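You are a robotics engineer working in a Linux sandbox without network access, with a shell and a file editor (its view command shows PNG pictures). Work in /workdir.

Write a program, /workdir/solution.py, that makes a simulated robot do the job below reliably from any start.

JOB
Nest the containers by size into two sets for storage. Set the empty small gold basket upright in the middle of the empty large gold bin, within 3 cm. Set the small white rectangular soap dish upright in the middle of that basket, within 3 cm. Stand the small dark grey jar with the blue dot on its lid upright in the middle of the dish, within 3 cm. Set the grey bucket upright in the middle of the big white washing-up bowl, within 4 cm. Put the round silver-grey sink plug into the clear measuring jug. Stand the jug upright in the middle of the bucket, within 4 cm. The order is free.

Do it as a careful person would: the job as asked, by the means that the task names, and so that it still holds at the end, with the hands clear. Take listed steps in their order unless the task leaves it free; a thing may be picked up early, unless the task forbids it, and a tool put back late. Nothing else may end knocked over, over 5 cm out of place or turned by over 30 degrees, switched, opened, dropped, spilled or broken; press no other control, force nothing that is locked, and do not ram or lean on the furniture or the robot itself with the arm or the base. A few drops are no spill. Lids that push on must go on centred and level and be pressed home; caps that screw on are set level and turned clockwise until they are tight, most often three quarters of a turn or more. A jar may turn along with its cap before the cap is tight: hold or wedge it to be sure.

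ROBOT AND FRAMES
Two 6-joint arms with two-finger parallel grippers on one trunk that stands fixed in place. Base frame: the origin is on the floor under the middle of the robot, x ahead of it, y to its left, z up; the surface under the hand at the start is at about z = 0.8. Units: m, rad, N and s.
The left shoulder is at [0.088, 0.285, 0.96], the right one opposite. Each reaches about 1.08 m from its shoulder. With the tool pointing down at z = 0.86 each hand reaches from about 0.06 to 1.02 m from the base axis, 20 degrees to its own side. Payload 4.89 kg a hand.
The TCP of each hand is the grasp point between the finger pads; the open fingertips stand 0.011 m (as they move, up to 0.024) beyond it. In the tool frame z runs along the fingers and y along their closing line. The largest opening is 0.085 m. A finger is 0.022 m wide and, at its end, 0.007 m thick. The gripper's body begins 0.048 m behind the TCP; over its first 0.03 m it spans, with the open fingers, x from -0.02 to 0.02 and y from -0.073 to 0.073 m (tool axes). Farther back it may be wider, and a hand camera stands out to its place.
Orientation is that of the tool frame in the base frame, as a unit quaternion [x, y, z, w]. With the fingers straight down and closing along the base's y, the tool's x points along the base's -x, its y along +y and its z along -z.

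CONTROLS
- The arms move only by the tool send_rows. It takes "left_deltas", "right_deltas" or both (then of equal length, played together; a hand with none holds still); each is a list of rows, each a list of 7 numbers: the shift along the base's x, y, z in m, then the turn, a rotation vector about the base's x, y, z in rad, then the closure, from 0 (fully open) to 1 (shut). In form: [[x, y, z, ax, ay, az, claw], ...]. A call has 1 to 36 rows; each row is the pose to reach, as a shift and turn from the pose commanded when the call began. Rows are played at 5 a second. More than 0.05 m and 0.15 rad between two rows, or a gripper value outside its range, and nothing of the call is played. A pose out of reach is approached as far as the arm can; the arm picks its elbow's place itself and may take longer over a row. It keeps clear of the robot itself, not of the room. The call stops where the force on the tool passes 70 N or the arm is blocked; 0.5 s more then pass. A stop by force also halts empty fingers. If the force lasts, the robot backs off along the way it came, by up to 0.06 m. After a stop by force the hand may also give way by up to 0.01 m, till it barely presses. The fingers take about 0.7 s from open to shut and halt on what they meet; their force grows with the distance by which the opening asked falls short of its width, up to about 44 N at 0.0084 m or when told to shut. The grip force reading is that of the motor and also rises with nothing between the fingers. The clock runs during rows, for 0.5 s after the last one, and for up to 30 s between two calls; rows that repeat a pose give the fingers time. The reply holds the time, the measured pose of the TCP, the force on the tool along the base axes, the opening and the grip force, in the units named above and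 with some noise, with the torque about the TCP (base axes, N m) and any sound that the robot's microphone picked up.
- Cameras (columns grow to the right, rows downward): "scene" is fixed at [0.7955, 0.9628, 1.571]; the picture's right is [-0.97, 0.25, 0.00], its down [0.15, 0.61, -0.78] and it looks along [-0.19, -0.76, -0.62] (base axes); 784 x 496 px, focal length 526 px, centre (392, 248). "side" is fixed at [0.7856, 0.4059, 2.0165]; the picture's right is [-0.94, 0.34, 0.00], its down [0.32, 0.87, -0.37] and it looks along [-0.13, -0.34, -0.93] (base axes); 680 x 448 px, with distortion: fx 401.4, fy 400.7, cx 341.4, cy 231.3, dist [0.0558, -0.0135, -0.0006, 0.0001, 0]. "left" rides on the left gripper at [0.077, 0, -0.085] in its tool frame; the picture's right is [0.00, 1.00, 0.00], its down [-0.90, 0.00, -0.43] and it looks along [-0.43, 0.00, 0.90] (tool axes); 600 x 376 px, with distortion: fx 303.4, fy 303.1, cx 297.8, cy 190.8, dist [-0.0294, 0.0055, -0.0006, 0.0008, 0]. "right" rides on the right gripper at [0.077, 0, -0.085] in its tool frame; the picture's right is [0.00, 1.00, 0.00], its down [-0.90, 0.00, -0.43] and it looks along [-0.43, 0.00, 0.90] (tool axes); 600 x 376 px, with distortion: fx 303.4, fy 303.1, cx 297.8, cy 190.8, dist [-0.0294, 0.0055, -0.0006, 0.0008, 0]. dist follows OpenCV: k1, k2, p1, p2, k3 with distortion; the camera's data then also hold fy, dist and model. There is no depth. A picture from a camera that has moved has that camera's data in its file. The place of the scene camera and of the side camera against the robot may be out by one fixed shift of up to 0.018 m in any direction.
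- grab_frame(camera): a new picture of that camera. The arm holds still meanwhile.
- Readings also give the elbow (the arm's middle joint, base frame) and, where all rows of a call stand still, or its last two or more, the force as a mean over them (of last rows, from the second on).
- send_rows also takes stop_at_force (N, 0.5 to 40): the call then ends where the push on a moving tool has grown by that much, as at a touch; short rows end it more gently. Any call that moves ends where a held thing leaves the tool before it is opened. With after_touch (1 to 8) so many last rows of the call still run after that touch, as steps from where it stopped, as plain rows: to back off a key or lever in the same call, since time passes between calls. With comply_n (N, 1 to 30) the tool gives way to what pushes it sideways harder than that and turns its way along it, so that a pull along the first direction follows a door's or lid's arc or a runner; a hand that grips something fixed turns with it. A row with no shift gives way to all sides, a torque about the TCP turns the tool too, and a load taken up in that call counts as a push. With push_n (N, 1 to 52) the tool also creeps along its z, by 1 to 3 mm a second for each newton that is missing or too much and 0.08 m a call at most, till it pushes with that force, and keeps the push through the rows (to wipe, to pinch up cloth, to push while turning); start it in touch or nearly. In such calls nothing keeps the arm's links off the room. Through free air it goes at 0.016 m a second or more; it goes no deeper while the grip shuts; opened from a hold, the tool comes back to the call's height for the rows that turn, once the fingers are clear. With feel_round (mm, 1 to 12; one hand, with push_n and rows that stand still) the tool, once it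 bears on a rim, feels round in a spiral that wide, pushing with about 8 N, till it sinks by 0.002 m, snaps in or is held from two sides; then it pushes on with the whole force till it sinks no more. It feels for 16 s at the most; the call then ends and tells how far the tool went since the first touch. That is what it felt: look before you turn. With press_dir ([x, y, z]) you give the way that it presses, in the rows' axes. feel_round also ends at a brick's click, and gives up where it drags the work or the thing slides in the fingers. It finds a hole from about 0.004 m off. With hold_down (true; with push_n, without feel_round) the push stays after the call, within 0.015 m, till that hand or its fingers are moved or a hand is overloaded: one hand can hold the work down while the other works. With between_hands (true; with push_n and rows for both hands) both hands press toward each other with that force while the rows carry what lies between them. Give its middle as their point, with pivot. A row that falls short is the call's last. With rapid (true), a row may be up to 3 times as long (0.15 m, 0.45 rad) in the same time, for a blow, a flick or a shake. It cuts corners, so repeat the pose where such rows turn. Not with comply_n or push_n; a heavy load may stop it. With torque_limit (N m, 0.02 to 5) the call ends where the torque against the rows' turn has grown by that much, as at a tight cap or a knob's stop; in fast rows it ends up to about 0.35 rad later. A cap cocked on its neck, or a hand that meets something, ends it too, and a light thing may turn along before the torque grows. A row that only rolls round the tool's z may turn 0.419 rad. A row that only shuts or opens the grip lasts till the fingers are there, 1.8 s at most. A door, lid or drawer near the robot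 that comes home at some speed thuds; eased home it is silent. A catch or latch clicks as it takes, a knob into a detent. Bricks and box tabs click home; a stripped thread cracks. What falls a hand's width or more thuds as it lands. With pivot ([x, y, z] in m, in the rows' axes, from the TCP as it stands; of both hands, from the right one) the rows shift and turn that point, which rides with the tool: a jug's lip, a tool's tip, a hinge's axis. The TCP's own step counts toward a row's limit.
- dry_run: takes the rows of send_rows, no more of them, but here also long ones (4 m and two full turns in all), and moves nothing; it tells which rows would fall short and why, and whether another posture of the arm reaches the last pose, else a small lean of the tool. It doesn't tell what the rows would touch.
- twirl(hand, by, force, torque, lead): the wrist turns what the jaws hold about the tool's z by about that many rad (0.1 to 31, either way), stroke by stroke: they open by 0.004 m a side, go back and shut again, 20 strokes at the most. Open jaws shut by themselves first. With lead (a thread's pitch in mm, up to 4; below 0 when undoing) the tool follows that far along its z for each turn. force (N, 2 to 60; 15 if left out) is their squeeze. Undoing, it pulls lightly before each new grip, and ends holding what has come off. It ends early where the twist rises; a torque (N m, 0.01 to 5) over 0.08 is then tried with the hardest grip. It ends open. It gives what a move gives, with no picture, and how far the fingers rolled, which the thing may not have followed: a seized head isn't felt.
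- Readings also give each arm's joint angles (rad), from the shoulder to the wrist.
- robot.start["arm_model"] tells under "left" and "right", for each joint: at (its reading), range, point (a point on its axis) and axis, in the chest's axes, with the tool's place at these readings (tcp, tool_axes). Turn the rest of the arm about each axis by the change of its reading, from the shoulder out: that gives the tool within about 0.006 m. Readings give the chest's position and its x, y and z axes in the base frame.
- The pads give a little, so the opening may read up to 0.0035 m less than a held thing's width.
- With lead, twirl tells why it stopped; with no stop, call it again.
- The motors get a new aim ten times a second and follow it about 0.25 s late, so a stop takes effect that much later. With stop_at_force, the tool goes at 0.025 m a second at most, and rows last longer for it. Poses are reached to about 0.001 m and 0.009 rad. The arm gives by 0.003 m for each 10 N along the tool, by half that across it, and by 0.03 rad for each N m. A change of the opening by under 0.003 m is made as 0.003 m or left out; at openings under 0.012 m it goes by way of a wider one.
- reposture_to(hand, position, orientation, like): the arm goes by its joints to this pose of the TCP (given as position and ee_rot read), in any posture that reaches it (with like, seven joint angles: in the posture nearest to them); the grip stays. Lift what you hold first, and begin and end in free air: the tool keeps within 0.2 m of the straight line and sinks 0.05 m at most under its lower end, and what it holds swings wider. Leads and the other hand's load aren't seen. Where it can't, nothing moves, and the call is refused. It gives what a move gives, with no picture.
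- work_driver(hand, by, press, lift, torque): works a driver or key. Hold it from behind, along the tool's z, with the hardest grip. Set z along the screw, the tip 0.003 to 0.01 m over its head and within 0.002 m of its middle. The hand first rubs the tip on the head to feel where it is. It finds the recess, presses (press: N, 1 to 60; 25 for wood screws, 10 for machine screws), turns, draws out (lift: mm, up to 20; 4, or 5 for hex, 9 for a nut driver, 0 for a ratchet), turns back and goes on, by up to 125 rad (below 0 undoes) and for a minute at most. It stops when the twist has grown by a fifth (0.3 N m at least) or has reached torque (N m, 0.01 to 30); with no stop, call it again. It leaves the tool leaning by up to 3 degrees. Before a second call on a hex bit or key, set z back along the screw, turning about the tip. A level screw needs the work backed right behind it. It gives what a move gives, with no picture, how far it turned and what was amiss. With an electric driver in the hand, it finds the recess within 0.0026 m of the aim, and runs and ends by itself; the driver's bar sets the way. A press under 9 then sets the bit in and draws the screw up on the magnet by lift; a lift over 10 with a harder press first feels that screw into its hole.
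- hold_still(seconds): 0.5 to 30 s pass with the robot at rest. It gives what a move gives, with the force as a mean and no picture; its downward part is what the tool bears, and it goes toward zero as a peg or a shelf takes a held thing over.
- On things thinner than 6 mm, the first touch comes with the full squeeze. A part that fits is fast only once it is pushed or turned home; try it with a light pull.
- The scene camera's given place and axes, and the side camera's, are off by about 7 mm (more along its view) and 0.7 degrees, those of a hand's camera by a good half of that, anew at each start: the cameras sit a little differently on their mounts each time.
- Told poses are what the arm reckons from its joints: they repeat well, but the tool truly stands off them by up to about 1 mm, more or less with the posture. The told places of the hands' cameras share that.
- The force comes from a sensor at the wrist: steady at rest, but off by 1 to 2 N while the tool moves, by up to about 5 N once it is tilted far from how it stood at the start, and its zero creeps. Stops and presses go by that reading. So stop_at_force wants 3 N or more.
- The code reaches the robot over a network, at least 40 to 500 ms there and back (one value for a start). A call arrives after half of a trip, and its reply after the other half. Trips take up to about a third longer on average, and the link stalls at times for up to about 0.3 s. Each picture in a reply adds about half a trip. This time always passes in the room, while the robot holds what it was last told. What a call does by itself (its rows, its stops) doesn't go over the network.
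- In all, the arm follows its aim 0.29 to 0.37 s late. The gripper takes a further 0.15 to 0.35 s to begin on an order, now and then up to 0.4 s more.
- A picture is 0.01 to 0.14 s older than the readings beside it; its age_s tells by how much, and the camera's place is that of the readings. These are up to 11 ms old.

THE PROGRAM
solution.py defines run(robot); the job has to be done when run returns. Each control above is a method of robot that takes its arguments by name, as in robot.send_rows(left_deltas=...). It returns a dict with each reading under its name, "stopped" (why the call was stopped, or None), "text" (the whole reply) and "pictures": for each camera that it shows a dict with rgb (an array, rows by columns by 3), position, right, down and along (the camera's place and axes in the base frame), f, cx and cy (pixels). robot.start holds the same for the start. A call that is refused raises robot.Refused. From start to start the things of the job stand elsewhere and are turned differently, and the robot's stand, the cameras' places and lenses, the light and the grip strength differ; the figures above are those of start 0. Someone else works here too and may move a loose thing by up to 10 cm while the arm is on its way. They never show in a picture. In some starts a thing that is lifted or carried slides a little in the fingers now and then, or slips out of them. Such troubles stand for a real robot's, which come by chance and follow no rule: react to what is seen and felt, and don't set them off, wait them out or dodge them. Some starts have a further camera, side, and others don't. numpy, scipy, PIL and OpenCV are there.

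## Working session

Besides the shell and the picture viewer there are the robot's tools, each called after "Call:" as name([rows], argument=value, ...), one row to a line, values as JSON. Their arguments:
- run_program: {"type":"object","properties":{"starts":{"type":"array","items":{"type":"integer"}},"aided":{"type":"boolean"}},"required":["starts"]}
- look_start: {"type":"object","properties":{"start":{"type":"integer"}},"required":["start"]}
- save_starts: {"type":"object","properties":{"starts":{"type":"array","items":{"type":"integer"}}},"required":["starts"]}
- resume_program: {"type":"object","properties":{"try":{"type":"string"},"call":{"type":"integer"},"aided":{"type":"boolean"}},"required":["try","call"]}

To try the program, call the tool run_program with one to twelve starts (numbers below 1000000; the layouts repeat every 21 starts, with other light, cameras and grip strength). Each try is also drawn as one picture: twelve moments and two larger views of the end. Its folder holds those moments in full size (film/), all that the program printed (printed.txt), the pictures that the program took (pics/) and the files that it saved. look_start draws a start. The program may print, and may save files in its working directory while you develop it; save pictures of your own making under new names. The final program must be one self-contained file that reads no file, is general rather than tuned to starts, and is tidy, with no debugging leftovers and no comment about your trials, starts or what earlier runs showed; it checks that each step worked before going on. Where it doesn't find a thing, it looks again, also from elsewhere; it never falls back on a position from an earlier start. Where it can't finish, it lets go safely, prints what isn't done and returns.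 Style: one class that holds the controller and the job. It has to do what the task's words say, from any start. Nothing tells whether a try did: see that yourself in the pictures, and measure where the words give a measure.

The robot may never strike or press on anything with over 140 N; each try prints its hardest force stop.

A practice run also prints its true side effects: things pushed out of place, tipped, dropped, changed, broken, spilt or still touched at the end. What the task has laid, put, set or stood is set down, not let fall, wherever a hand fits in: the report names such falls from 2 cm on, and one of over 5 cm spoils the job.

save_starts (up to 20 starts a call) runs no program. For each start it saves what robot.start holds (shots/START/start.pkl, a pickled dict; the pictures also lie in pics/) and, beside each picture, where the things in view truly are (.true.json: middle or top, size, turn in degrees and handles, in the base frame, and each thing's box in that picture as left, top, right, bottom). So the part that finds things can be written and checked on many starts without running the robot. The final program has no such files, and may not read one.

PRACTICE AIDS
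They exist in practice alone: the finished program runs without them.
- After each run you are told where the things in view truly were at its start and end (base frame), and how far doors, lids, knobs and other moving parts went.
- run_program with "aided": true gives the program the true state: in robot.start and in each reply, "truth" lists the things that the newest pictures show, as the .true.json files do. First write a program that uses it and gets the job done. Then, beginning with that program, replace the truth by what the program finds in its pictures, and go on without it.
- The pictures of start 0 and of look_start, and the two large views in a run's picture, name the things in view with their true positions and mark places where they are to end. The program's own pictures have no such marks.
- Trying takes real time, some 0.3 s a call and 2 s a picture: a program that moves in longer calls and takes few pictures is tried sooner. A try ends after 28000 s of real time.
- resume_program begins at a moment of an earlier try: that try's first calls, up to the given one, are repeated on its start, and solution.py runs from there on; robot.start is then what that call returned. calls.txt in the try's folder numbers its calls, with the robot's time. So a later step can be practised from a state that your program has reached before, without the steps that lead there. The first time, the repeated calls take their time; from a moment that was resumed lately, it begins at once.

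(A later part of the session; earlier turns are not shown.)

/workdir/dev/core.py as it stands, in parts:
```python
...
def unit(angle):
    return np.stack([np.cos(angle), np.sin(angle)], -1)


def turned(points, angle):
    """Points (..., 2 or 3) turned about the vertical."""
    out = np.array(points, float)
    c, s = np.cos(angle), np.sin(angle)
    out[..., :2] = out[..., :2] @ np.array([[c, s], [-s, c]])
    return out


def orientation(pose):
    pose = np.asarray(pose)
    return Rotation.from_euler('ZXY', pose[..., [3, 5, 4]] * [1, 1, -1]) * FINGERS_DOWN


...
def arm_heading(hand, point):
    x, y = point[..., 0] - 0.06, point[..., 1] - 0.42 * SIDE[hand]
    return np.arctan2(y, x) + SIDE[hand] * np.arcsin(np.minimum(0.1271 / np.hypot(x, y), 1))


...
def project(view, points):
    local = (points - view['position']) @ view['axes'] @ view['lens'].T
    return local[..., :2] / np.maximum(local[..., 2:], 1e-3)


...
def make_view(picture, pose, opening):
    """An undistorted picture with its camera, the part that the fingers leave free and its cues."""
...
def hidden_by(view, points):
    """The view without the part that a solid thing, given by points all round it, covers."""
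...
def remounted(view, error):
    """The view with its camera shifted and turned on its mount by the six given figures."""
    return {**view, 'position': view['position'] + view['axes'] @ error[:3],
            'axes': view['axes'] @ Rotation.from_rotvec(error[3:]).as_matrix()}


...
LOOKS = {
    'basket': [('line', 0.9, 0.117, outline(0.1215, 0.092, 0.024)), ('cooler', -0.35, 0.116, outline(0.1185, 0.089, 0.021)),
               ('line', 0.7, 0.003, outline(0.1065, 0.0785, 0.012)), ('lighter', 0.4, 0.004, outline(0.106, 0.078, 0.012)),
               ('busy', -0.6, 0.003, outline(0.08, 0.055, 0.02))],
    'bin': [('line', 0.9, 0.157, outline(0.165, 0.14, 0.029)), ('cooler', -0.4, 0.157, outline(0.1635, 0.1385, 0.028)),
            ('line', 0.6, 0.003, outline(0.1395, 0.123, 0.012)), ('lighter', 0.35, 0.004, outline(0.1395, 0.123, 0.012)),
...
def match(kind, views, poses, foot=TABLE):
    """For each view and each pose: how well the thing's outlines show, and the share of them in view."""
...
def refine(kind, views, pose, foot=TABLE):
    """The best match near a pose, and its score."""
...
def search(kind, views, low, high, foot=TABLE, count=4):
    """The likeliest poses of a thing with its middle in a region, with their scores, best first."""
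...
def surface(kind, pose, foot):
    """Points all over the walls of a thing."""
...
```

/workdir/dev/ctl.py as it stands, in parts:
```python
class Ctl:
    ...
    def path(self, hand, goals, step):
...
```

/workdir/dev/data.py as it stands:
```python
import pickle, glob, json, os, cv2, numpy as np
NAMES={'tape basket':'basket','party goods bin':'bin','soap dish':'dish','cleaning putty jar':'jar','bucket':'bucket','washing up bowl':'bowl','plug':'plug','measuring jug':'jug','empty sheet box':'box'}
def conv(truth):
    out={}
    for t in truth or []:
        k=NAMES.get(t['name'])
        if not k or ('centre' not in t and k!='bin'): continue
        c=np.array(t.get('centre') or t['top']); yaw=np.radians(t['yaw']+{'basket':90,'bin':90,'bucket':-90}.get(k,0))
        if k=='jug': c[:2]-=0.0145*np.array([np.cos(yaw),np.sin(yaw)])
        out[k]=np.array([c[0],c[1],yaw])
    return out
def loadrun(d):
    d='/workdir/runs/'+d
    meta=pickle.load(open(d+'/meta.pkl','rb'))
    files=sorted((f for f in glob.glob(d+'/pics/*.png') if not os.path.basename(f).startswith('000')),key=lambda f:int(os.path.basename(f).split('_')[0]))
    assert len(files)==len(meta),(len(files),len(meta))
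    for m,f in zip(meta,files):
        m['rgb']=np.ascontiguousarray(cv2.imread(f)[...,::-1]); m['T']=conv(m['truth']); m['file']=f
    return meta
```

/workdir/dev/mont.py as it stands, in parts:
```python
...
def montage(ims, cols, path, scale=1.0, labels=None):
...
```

```bash
cd /workdir/dev; sed -n 4,12p ../runs/013_start3/log.txt | cut -c1-200; python - <<'E'
exec(open('core.py').read())
from data import *; from mont import *
np.set_printoptions(suppress=True,precision=3,linewidth=200)
m=loadrun('013_start10')
for x in m:
    if 86<=x['call']<=96 or 304<=x['call']<=314:
        p=x['pose']; ax=orientation(p).as_matrix(); w=p[:3]-0.2421*ax[:,2]
        print(x['call'],x['tag'],p,'wrist',w,'head %.0f'%np.degrees(arm_heading(x['cam'],w)),x['T'].get('basket'))
fs=sorted(glob.glob('../runs/013_start10/film/*.png')); print([os.path.basename(f) for f in fs])
montage([cv2.imread(f)[...,::-1] for f in (fs[0],fs[4])],2,'../view/a.png')
E
```

```text
[34 87]   grasp [ 0.44  0.06  0.83  4.71 -0.14  0.  ] clear 0.050 land [ 0.47  0.44  0.84  4.71 -0.14  0.  ] cost 0.44 clear 0.014 0.5s
[37 93]   glance dish (1 -1 0°) 1.00 (1 -1 0°) 1.00 w 0.0295
[40 100] !! MOVED dish [-0.038  0.078] -1 glance dish held
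[40 100]   glance dish held (34 -82 4°) 0.07 (0 -1 1°) 0.84 w 0.0
[42 104]   take failed 0.03
[48 112] look dish True 3 dish(-0 0 1°)1.13 off 0.306 z0.800 tilt0
[48 112]   grasp [ 0.4   0.14  0.83  4.71 -0.14  0.  ] clear 0.050 land [ 0.47  0.44  0.84  4.71 -0.14  0.  ] cost 0.43 clear 0.014 0.1s
[51 117]   glance dish (0 -0 1°) 1.00 (0 -0 1°) 1.00 w 0.03
[54 124]   glance dish held (2 -1 -1°) 0.99 (2 -1 -1°) 0.99 w 0.0048
88 look jar [ 0.395  0.457  1.147  0.514 -0.267  0.002] wrist [0.451 0.488 1.381] head 29 [ 0.348  0.433 -0.017]
90 look jar [ 0.379  0.364  1.156  0.174 -0.162  0.228] wrist [0.427 0.318 1.389] head 4 [ 0.348  0.433 -0.017]
92 look jar [ 0.308  0.495  1.155  0.865 -0.176 -0.227] wrist [0.295 0.562 1.388] head 59 [ 0.374  0.46  -0.122]
94 look jar [ 0.393  0.458  1.147  0.553 -0.267  0.007] wrist [0.448 0.49  1.381] head 29 [ 0.374  0.46  -0.122]
96 look jar [ 0.409  0.362  1.151  0.173 -0.256  0.25 ] wrist [0.48  0.316 1.378] head 3 [ 0.374  0.46  -0.122]
304 look basket [ 0.336  0.496  1.148  2.337 -0.272  0.004] wrist [0.292 0.543 1.381] head 57 [ 0.374  0.46  -0.122]
306 look basket [ 0.34   0.436  1.162  1.865 -0.063 -0.117] wrist [0.308 0.442 1.402] head 36 [ 0.374  0.46  -0.122]
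308 look basket [ 0.297  0.529  1.147  1.681 -0.361 -0.23 ] wrist [0.237 0.609 1.367] head 76 [ 0.395  0.481 -0.297]
310 look basket [ 0.387  0.508  1.147  1.28  -0.271  0.006] wrist [0.407 0.57  1.381] head 43 [ 0.395  0.481 -0.297]
312 look basket [ 0.42   0.424  1.158  0.85  -0.116  0.202] wrist [0.475 0.413 1.394] head 17 [ 0.395  0.481 -0.297]
314 look basket [ 0.317  0.497  1.156  1.218 -0.158 -0.216] wrist [0.282 0.551 1.39 ] head 60 [ 0.395  0.481 -0.297]
['00_0s.png', '01_28s.png', '02_83s.png', '03_116s.png', '04_146s.png', '05_184s.png', '06_247s.png', '07_307s.png', '08_384s.png', '09_486s.png', '10_609s.png', '11_732s.png']
```

View /workdir/view/a.png

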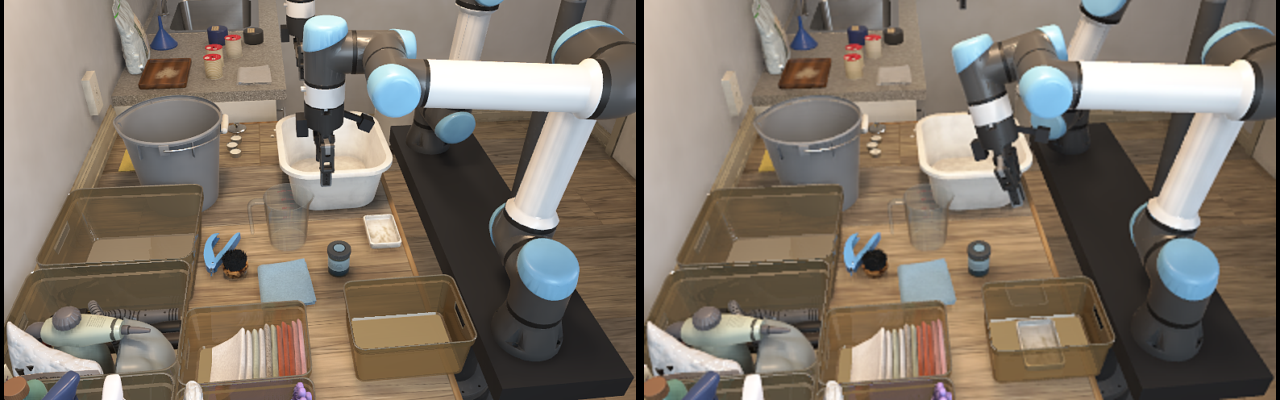

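```bash
cd /workdir/dev; cat > ev.py <<'E'
exec(open('core.py').read())
from data import *; from mont import *
import sys,time
np.set_printoptions(suppress=True,precision=3,linewidth=200)
PERIOD={'jar':0,'plug':0,'jug':2*np.pi,'bucket':2*np.pi}
def err(k,p,t):
    per=PERIOD.get(k,np.pi); a=0 if not per else np.degrees((p[2]-t[2]+per/2)%per-per/2)
    return '(%.0f %.0f %.0f)'%(*(p[:2]-t[:2])*1000,a)
def V(x): return remounted(make_view(x,x['pose'],x['opening']),x['mount'])
def truths(m):
    T={}
    for x in m: T={**T,**x['T']}; x['TT']=T
    return m
def draw(x,v,kind,pose,foot):
    im=cv2.undistort(x['rgb'],v['lens'],np.array(x['dist'],float)); im=(im*(0.5+0.5*v['free'][...,None])).astype(np.uint8)
    for cue,w,h,pts in LOOKS[kind]:
        P=np.c_[turned(pts,pose[2])+pose[:2],np.full(len(pts),foot+h)]
        for u in project(v,P)[::3]:
            if abs(u).max()<2000: cv2.circle(im,(int(u[0]),int(u[1])),1,(255,0,0),-1)
    return im
E
cat > e1.py <<'E'
exec(open('ev.py').read())
ims=[]
for r in (0,2,3,8,10,52):
    m=truths(loadrun('013_start%d'%r))
    i=[j for j,x in enumerate(m) if x['tag']=='glance bowl held'][0]
    xs=m[i+1:i+4]; vs=[V(x) for x in xs]; T=xs[-1]['TT']; th=xs[0]['things']
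    b=surface('bucket',th['bucket'],0.8); hv=[hidden_by(v,b[b[:,2]>0.94]) for v in vs]
    sc,seen=match('bowl',hv,[T['bowl']]); p,s=refine('bowl',hv,th['bowl'])
    print(r,sc.ravel(),seen.ravel(),match('bowl',vs,[T['bowl']])[1].ravel(),err('bowl',p,T['bowl']),'%.2f'%s,[(err('bowl',p,T['bowl']),round(s,2)) for p,s in search('bowl',hv,th['bowl'][:2]-0.14,th['bowl'][:2]+0.14,count=3)])
    if r in (0,3): ims+=[draw(x,v,'bowl',T['bowl'],0.8) for x,v in zip(xs,hv)]
montage(ims,3,'../view/a.png',0.8)
E
python e1.py
```

```text
0 [0.    0.101 0.222] [0.    0.075 0.191] [0.741 0.749 0.778] (1 -1 -1) 0.42 [('(1 -1 -1)', np.float64(0.42)), ('(-21 -23 89)', np.float64(0.29)), ('(-19 23 89)', np.float64(0.23))]
2 [0.    0.092 0.287] [0.    0.082 0.213] [0.796 0.814 0.798] (-1 -0 0) 0.46 [('(-1 -0 0)', np.float64(0.46)), ('(-24 -19 90)', np.float64(0.38)), ('(17 18 13)', np.float64(0.21))]
3 [0.    0.179 0.222] [0.    0.156 0.171] [0.758 0.775 0.784] (1 1 1) 0.48 [('(1 1 1)', np.float64(0.48)), ('(-19 -24 -90)', np.float64(0.38)), ('(-22 18 90)', np.float64(0.28))]
8 [0.    0.248 0.201] [0.    0.252 0.16 ] [0.824 0.87  0.841] (0 1 0) 0.58 [('(0 1 0)', np.float64(0.58)), ('(-26 -2 -2)', np.float64(0.28)), ('(16 21 89)', np.float64(0.25))]
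10 [0.    0.14  0.212] [0.    0.098 0.166] [0.759 0.8   0.792] (0 0 1) 0.41 [('(0 0 1)', np.float64(0.41)), ('(-20 -2 -1)', np.float64(0.33)), ('(20 21 -89)', np.float64(0.24))]
52 [0.    0.23  0.191] [0.    0.164 0.151] [0.78  0.824 0.809] (0 -0 -0) 0.50 [('(0 -0 -0)', np.float64(0.5)), ('(-20 -1 -1)', np.float64(0.37)), ('(-26 -22 90)', np.float64(0.35))]
```

View /workdir/view/a.png

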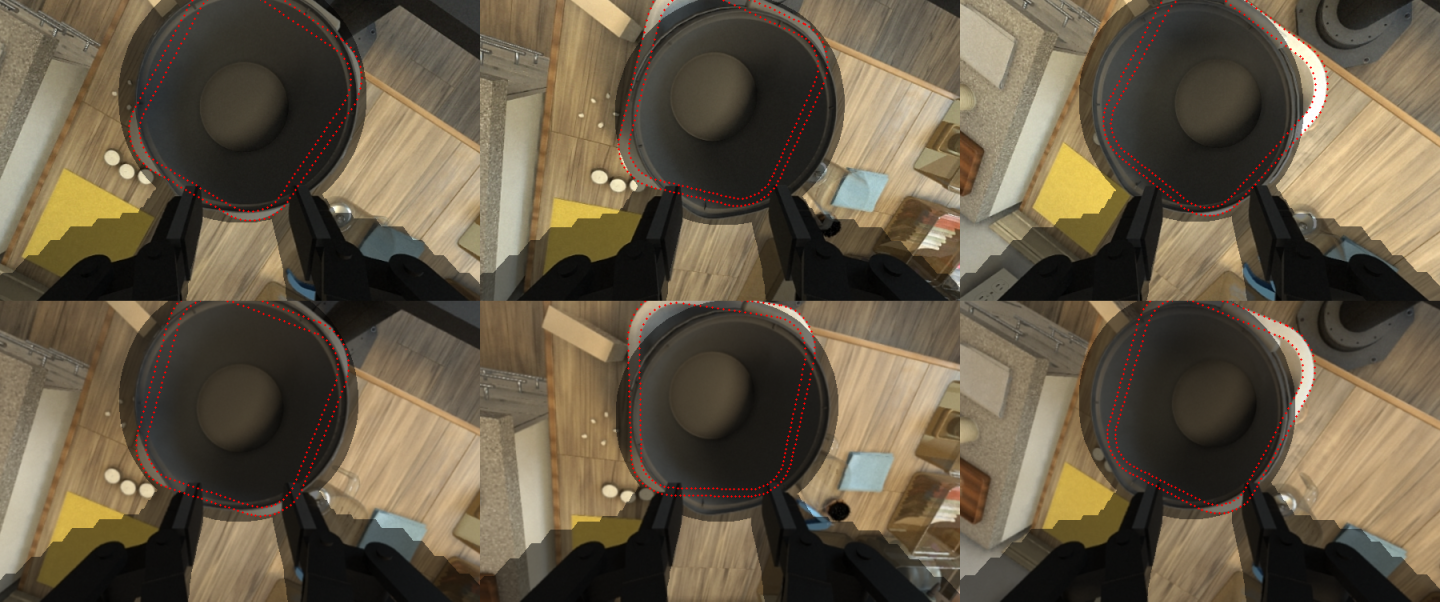

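```bash
cd /workdir/dev; cat > e2.py <<'E'
exec(open('ev.py').read())
rng=np.random.default_rng(0)
res={}; ims=[]
for r in ['013_start%d'%r for r in (0,2,3,8,10,52)]:
    m=truths(loadrun(r))
    for x in m:
        if not x['tag'].startswith('glance'): continue
        k=x['tag'].split()[1]; v=V(x); held=x['busy'][-1] if x['busy'] else None; foot=x['feet'][k]; T=x['TT'][k]
        if held:
            g=x['grasp']; h=x['cmd']; yaw=h[3]-g[3]; p=np.r_[h[:2]-turned(g[:2],yaw),yaw]
            if held in('bucket',): v=hidden_by(v,surface(held,p,h[2]-g[2]))
        p0,s0=refine(k,[v],x['things'][k],foot); seen=match(k,[v],[p0],foot)[1].item()
        f0=search(k,[v],T[:2]-0.12,T[:2]+0.12,foot,3)[0]
        out=[]
        for _ in range(6):
            d=rng.uniform(0.03,0.1)*unit(rng.uniform(0,6.28)); q=T+np.r_[d,rng.uniform(-0.2,0.2)]
            p1,s1=refine(k,[v],q,foot)
            out.append('ok' if np.linalg.norm(p1[:2]-T[:2])<0.012 else '%.2f'%s1)
        res.setdefault(x['tag']+(' <'+held if held else ''),[]).append('%s %.2f seen %.2f far %s %.2f | %s'%(err(k,p0,T),s0,seen,err(k,f0[0],T),f0[1],' '.join(out)))
        if held in('bucket','basket') and len(ims)<12: ims.append(draw(x,v,k,T,foot))
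for k,v in res.items(): print(k); [print('   ',l) for l in v]
montage(ims,3,'../view/a.png',0.7)
E
python e2.py
```

```text
glance dish
    (-0 -2 0) 0.91 seen 0.85 far (-0 -2 0) 0.91 | 0.09 0.19 0.10 0.12 0.08 0.16
    (1 -1 0) 0.92 seen 0.86 far (1 -1 0) 0.93 | 0.07 0.10 0.12 0.08 0.27 0.06
    (1 -1 0) 1.00 seen 0.84 far (1 -1 0) 1.00 | 0.07 0.12 0.18 0.06 0.14 0.11
    (0 -0 1) 1.00 seen 0.84 far (0 -0 0) 1.01 | 0.12 0.07 0.44 0.16 0.10 0.15
    (-2 1 0) 0.99 seen 0.85 far (-2 1 0) 0.98 | 0.15 0.10 0.28 0.13 0.17 0.19
    (-0 -1 0) 1.04 seen 0.85 far (0 -1 0) 1.04 | 0.24 0.10 0.13 0.22 0.13 0.23
    (-0 0 0) 1.02 seen 0.84 far (0 0 0) 1.02 | 0.05 0.09 0.31 0.39 0.28 0.16
glance dish held
    (1 -1 0) 0.78 seen 0.51 far (0 -1 1) 0.78 | 0.08 0.08 0.04 0.08 0.21 0.25
    (2 -1 0) 0.68 seen 0.52 far (1 16 3) 0.31 | 0.05 0.33 0.17 0.10 0.16 0.05
    (34 -82 4) 0.07 seen 0.51 far (1 -0 0) 0.84 | 0.46 0.19 0.18 0.12 0.11 0.10
    (2 -1 -1) 0.99 seen 0.53 far (2 -0 -1) 0.99 | 0.13 0.09 0.07 0.06 0.00 0.09
    (-1 2 0) 0.90 seen 0.53 far (-1 -16 0) 0.54 | 0.35 0.43 0.04 0.04 0.16 0.22
    (-0 -1 0) 1.00 seen 0.51 far (0 -1 0) 0.99 | 0.14 0.04 0.10 0.07 0.22 0.13
    (-0 1 0) 0.99 seen 0.51 far (-0 1 0) 1.01 | 0.15 0.12 0.10 0.09 0.45 0.08
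glance basket held <dish
    (1 -0 0) 0.84 seen 0.79 far (1 -0 0) 0.84 | 0.00 0.26 0.09 0.03 0.20 0.59
    (1 -0 0) 0.84 seen 0.80 far (1 -0 0) 0.84 | 0.11 -0.03 -0.02 0.02 0.26 0.12
    (1 -0 0) 0.75 seen 0.79 far (1 -1 -0) 0.76 | 0.26 -0.04 0.16 0.21 0.24 0.44
    (-2 0 0) 0.89 seen 0.79 far (-2 0 0) 0.89 | -0.01 0.36 0.07 0.29 0.16 0.14
    (-0 -1 -0) 0.78 seen 0.84 far (0 -1 -0) 0.78 | 0.06 0.01 0.30 0.17 0.11 0.02
    (-0 1 0) 0.71 seen 0.84 far (0 1 0) 0.71 | 0.10 0.29 0.20 0.13 0.05 0.56
glance jar
    (-0 -1 0) 0.93 seen 1.00 far (-0 -1 0) 0.93 | 0.16 0.08 0.14 0.09 0.20 0.06
    (-0 -0 0) 0.91 seen 1.00 far (-0 0 0) 0.92 | 0.05 0.18 0.11 0.10 0.04 0.11
    (-0 0 0) 0.92 seen 1.00 far (0 0 0) 0.93 | 0.07 0.03 0.10 0.06 0.01 0.02
    (-0 0 0) 0.98 seen 1.00 far (0 0 0) 0.98 | 0.14 0.07 0.02 0.07 0.05 0.07
    (-0 -0 0) 0.93 seen 1.00 far (0 -0 0) 0.92 | 0.07 0.05 0.10 0.07 0.07 0.09
    (-1 1 0) 0.96 seen 1.00 far (-1 1 0) 0.95 | 0.06 0.08 0.07 0.04 0.08 0.07
glance jar held
    (-1 -1 0) 0.38 seen 0.28 far (-41 -1 0) 0.20 | 0.00 0.06 0.05 0.07 0.03 0.00
    (-2 1 0) 0.50 seen 0.35 far (-40 1 0) 0.20 | 0.00 0.00 0.00 0.00 0.05 0.00
    (0 0 0) 0.52 seen 0.32 far (-37 -3 0) 0.13 | 0.02 0.01 0.00 0.00 0.00 0.04
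    (0 0 0) 0.09 seen 0.32 far (-49 42 0) 0.09 | 0.02 0.03 0.01 0.04 0.01 0.02
    (0 -1 0) 0.60 seen 0.36 far (0 -1 0) 0.61 | 0.00 0.08 0.00 0.08 0.01 0.00
    (-1 0 0) 0.46 seen 0.29 far (-64 36 0) 0.11 | 0.00 0.04 0.00 0.09 0.00 0.04
glance dish held <jar
    (1 -0 0) 0.76 seen 1.00 far (1 -0 0) 0.76 | 0.15 0.19 0.26 0.43 0.09 0.16
    (1 -0 0) 0.73 seen 1.00 far (1 0 0) 0.73 | 0.17 0.10 0.19 0.12 0.25 0.14
    (-0 2 -0) 0.77 seen 1.00 far (-0 2 -0) 0.77 | 0.22 0.15 0.12 0.37 0.10 0.32
    (0 1 0) 0.83 seen 1.00 far (0 1 0) 0.83 | 0.19 0.20 0.21 0.27 0.14 0.20
    (-0 -0 0) 0.74 seen 1.00 far (0 0 0) 0.74 | 0.39 0.06 0.08 0.16 0.17 0.22
    (-1 1 -0) 0.78 seen 1.00 far (-0 1 -0) 0.78 | 0.12 0.12 0.40 0.15 0.27 0.30
glance plug
    (-1 -1 0) 1.02 seen 1.00 far (-1 -1 0) 1.02 | 0.08 0.09 0.18 0.06 0.09 0.03
    (-1 -0 0) 1.00 seen 1.00 far (-1 -0 0) 1.00 | 0.27 0.11 0.12 0.05 0.01 0.03
    (0 -0 0) 1.00 seen 1.00 far (0 -0 0) 1.00 | 0.07 0.07 0.15 0.08 0.05 0.15
    (1 0 0) 1.00 seen 1.00 far (1 0 0) 1.00 | 0.03 0.21 0.04 0.22 0.08 0.06
    (-2 -1 0) 0.98 seen 1.00 far (-2 -1 0) 0.98 | 0.18 0.05 0.08 0.06 0.03 0.11
    (1 -1 0) 0.98 seen 1.00 far (1 -1 0) 0.98 | 0.01 0.04 0.09 0.12 0.10 0.07
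glance plug held
    (-1 -2 0) 1.05 seen 0.59 far (-1 -2 0) 1.03 | 0.08 0.09 0.11 0.04 0.09 0.08
    (-2 -2 0) 0.83 seen 0.57 far (-2 -2 0) 0.83 | 0.06 0.10 0.04 0.01 0.16 0.05
    (-0 -1 0) 0.90 seen 0.55 far (-0 -1 0) 0.90 | 0.10 0.10 0.04 0.01 0.07 0.06
    (2 -1 0) 1.00 seen 0.53 far (2 -1 0) 0.97 | 0.06 0.03 0.10 0.06 0.18 0.08
    (-2 -2 0) 0.88 seen 0.61 far (-2 -1 0) 0.88 | 0.10 0.09 0.07 0.07 0.05 0.07
    (-0 -2 0) 0.96 seen 0.53 far (-0 -1 0) 0.97 | 0.01 0.16 0.11 0.11 0.12 0.04
glance jug held <plug
    (0 -1 -1) 0.95 seen 0.88 far (0 -1 1) 0.96 | 0.23 0.22 0.10 0.12 0.28 0.08
    (-1 -1 -1) 0.92 seen 0.88 far (-1 -1 -1) 0.93 | 0.31 0.14 0.29 0.14 0.11 0.16
    (3 -0 0) 1.02 seen 0.88 far (2 -0 0) 1.01 | 0.24 0.27 0.35 0.19 0.17 0.11
    (0 -1 1) 0.79 seen 0.87 far (0 -1 1) 0.79 | 0.24 0.22 0.22 0.27 0.17 0.21
    (-1 -2 0) 0.95 seen 0.88 far (-1 -2 0) 0.94 | 0.18 0.31 0.24 0.25 0.16 0.27
    (0 -1 0) 0.96 seen 0.87 far (0 -1 0) 0.96 | 0.20 0.41 0.18 0.15 0.16 0.13
glance bucket
    (0 -2 114) 0.71 seen 0.54 far (6 4 155) 0.73 | 0.21 0.41 0.11 0.20 0.07 0.12
    (-4 1 -4) 0.57 seen 0.28 far (-4 2 -8) 0.57 | 0.14 0.14 0.20 0.14 0.15 0.05
    (-1 -1 113) 0.70 seen 0.56 far (4 4 144) 0.65 | 0.14 0.17 0.18 0.09 0.36 0.18
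    (3 0 82) 0.75 seen 0.51 far (6 5 121) 0.80 | 0.20 0.06 0.38 0.11 0.14 0.14
    (1 -0 -171) 0.74 seen 0.47 far (1 -0 166) 0.70 | 0.17 0.12 0.48 0.33 0.35 0.25
    (5 6 125) 0.86 seen 0.54 far (5 6 128) 0.87 | 0.09 0.46 0.48 0.09 0.12 0.18
glance bucket held
    (-0 2 74) 0.14 seen 0.21 far (101 47 111) 0.29 | 0.20 0.03 0.05 0.14 0.14 0.11
    (5 11 -101) 0.12 seen 0.13 far (-16 123 -79) 0.17 | 0.08 0.06 0.07 0.05 0.03 0.11
    (6 1 72) 0.30 seen 0.25 far (32 -102 -112) 0.55 | 0.05 0.12 0.48 0.03 0.08 0.38
    (10 1 91) 0.13 seen 0.20 far (7 119 137) 0.30 | 0.07 0.09 0.34 0.04 0.17 0.04
    (5 -0 110) 0.26 seen 0.20 far (35 120 -120) 0.33 | 0.11 0.12 0.01 0.07 -0.00 0.05
    (12 10 -108) 0.18 seen 0.23 far (46 123 -116) 0.32 | 0.16 0.23 -0.01 0.14 0.05 0.02
glance bowl held <bucket
    (-2 -2 0) 0.10 seen 0.03 far (59 -102 -88) 0.17 | 0.00 0.10 0.09 0.10 0.00 0.10
    (-2 -2 0) 0.52 seen 0.19 far (-2 -3 0) 0.52 | 0.00 0.07 0.09 0.00 0.32 0.34
    (5 1 90) 0.03 seen 0.04 far (60 -103 86) 0.18 | 0.05 0.00 0.05 0.00 0.06 0.01
    (-3 -0 -0) 0.21 seen 0.08 far (116 -8 88) 0.24 | 0.00 0.10 0.11 0.00 0.05 0.00
    (1 4 -1) 0.17 seen 0.06 far (28 21 -15) 0.17 | 0.07 0.00 0.17 0.01 0.17 0.00
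    (-2 0 2) 0.21 seen 0.07 far (-36 -46 28) 0.21 | 0.04 0.00 0.10 0.04 0.00 0.10
glance jug
    (1 -2 0) 0.96 seen 0.89 far (1 -2 0) 0.96 | 0.24 0.16 0.14 0.23 0.09 0.15
    (-2 -0 -0) 1.07 seen 0.85 far (-2 -0 -0) 1.06 | 0.16 0.10 0.17 0.30 0.18 0.22
    (-1 1 1) 0.95 seen 0.88 far (-1 1 1) 0.94 | 0.12 0.12 0.29 0.15 0.12 0.15
    (-0 0 0) 1.09 seen 0.86 far (-0 0 0) 1.09 | 0.19 0.33 0.10 0.13 0.25 0.17
glance jug held
    (2 0 -1) 0.66 seen 0.55 far (-1 0 -16) 0.55 | 0.24 0.20 0.22 0.14 0.20 0.25
    (-4 1 -38) 0.73 seen 0.54 far (-4 1 -164) 0.71 | 0.18 0.17 0.27 0.15 0.14 0.14
    (1 -0 -1) 0.58 seen 0.42 far (0 0 -36) 0.59 | 0.12 0.13 0.17 0.22 0.25 0.14
    (-0 -0 111) 0.65 seen 0.58 far (0 -0 122) 0.63 | 0.24 0.13 0.11 0.20 0.14 0.21
glance bucket held <jug
    (1 -1 1) 1.19 seen 0.77 far (0 -1 0) 1.19 | 0.16 0.20 0.19 0.13 0.10 0.10
    (-2 -0 1) 0.99 seen 0.85 far (-2 -0 1) 0.99 | 0.12 0.26 0.15 0.24 0.27 0.14
    (-1 1 -0) 0.99 seen 0.83 far (-1 1 0) 0.99 | 0.21 0.21 0.27 0.11 0.14 0.21
    (-1 -0 -88) 0.90 seen 0.82 far (-1 0 -88) 0.90 | 0.25 0.20 0.27 0.06 0.12 0.20
glance basket
    (1 -1 0) 0.87 seen 0.59 far (-5 -1 0) 0.73 | -0.01 -0.05 -0.07 0.27 -0.06 -0.12
    (1 -1 -0) 0.82 seen 0.61 far (-5 -1 -0) 0.66 | -0.06 0.10 0.23 -0.07 -0.11 -0.08
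    (1 -1 0) 0.90 seen 0.58 far (0 -0 0) 0.90 | 0.09 0.13 -0.09 0.23 0.07 0.16
    (-0 1 0) 1.02 seen 0.60 far (-0 1 0) 1.02 | -0.10 0.02 0.03 0.26 0.17 0.21
    (-0 -1 -0) 1.05 seen 0.61 far (-0 -1 -1) 1.05 | 0.07 -0.07 0.38 -0.10 -0.03 0.19
    (-1 1 -0) 1.02 seen 0.59 far (-1 1 -1) 1.02 | -0.13 -0.07 -0.08 -0.13 -0.03 0.18
glance basket held
    (1 -2 -0) 0.54 seen 0.41 far (119 -30 -90) 0.20 | 0.10 0.26 0.11 0.06 -0.06 -0.05
    (1 -1 -0) 0.56 seen 0.42 far (119 -22 -90) 0.19 | 0.26 -0.03 0.07 -0.07 0.00 -0.01
    (1 -1 0) 0.58 seen 0.42 far (-117 -21 90) 0.29 | -0.03 0.30 0.15 -0.07 -0.07 0.25
    (-0 0 -0) 0.56 seen 0.42 far (-119 -21 -89) 0.24 | 0.13 0.14 0.17 0.02 0.30 -0.02
    (-1 -1 -0) 0.82 seen 0.41 far (-0 -2 -1) 0.81 | 0.11 0.01 0.13 -0.06 0.08 0.12
    (-1 -0 -0) 0.75 seen 0.41 far (-7 2 -0) 0.64 | 0.04 -0.01 0.13 -0.05 0.00 -0.04
glance bin held <basket
    (0 -2 -0) 0.43 seen 0.69 far (3 -2 -0) 0.44 | -0.03 0.14 0.08 -0.06 0.01 -0.10
    (1 -1 -0) 0.43 seen 0.70 far (0 -1 -0) 0.43 | 0.25 0.25 0.01 0.12 0.02 -0.14
    (0 -1 -0) 0.42 seen 0.71 far (1 -1 -0) 0.42 | 0.10 -0.08 -0.01 -0.06 -0.04 -0.07
    (2 -0 -0) 0.38 seen 0.68 far (2 0 -0) 0.37 | 0.02 -0.07 -0.07 -0.13 0.14 0.10
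    (1 -1 -1) 0.37 seen 0.68 far (103 -108 -78) 0.31 | -0.06 -0.04 -0.06 -0.04 0.05 0.23
    (0 1 -0) 0.38 seen 0.67 far (0 1 -0) 0.38 | 0.17 -0.18 -0.03 0.18 -0.03 0.11
```

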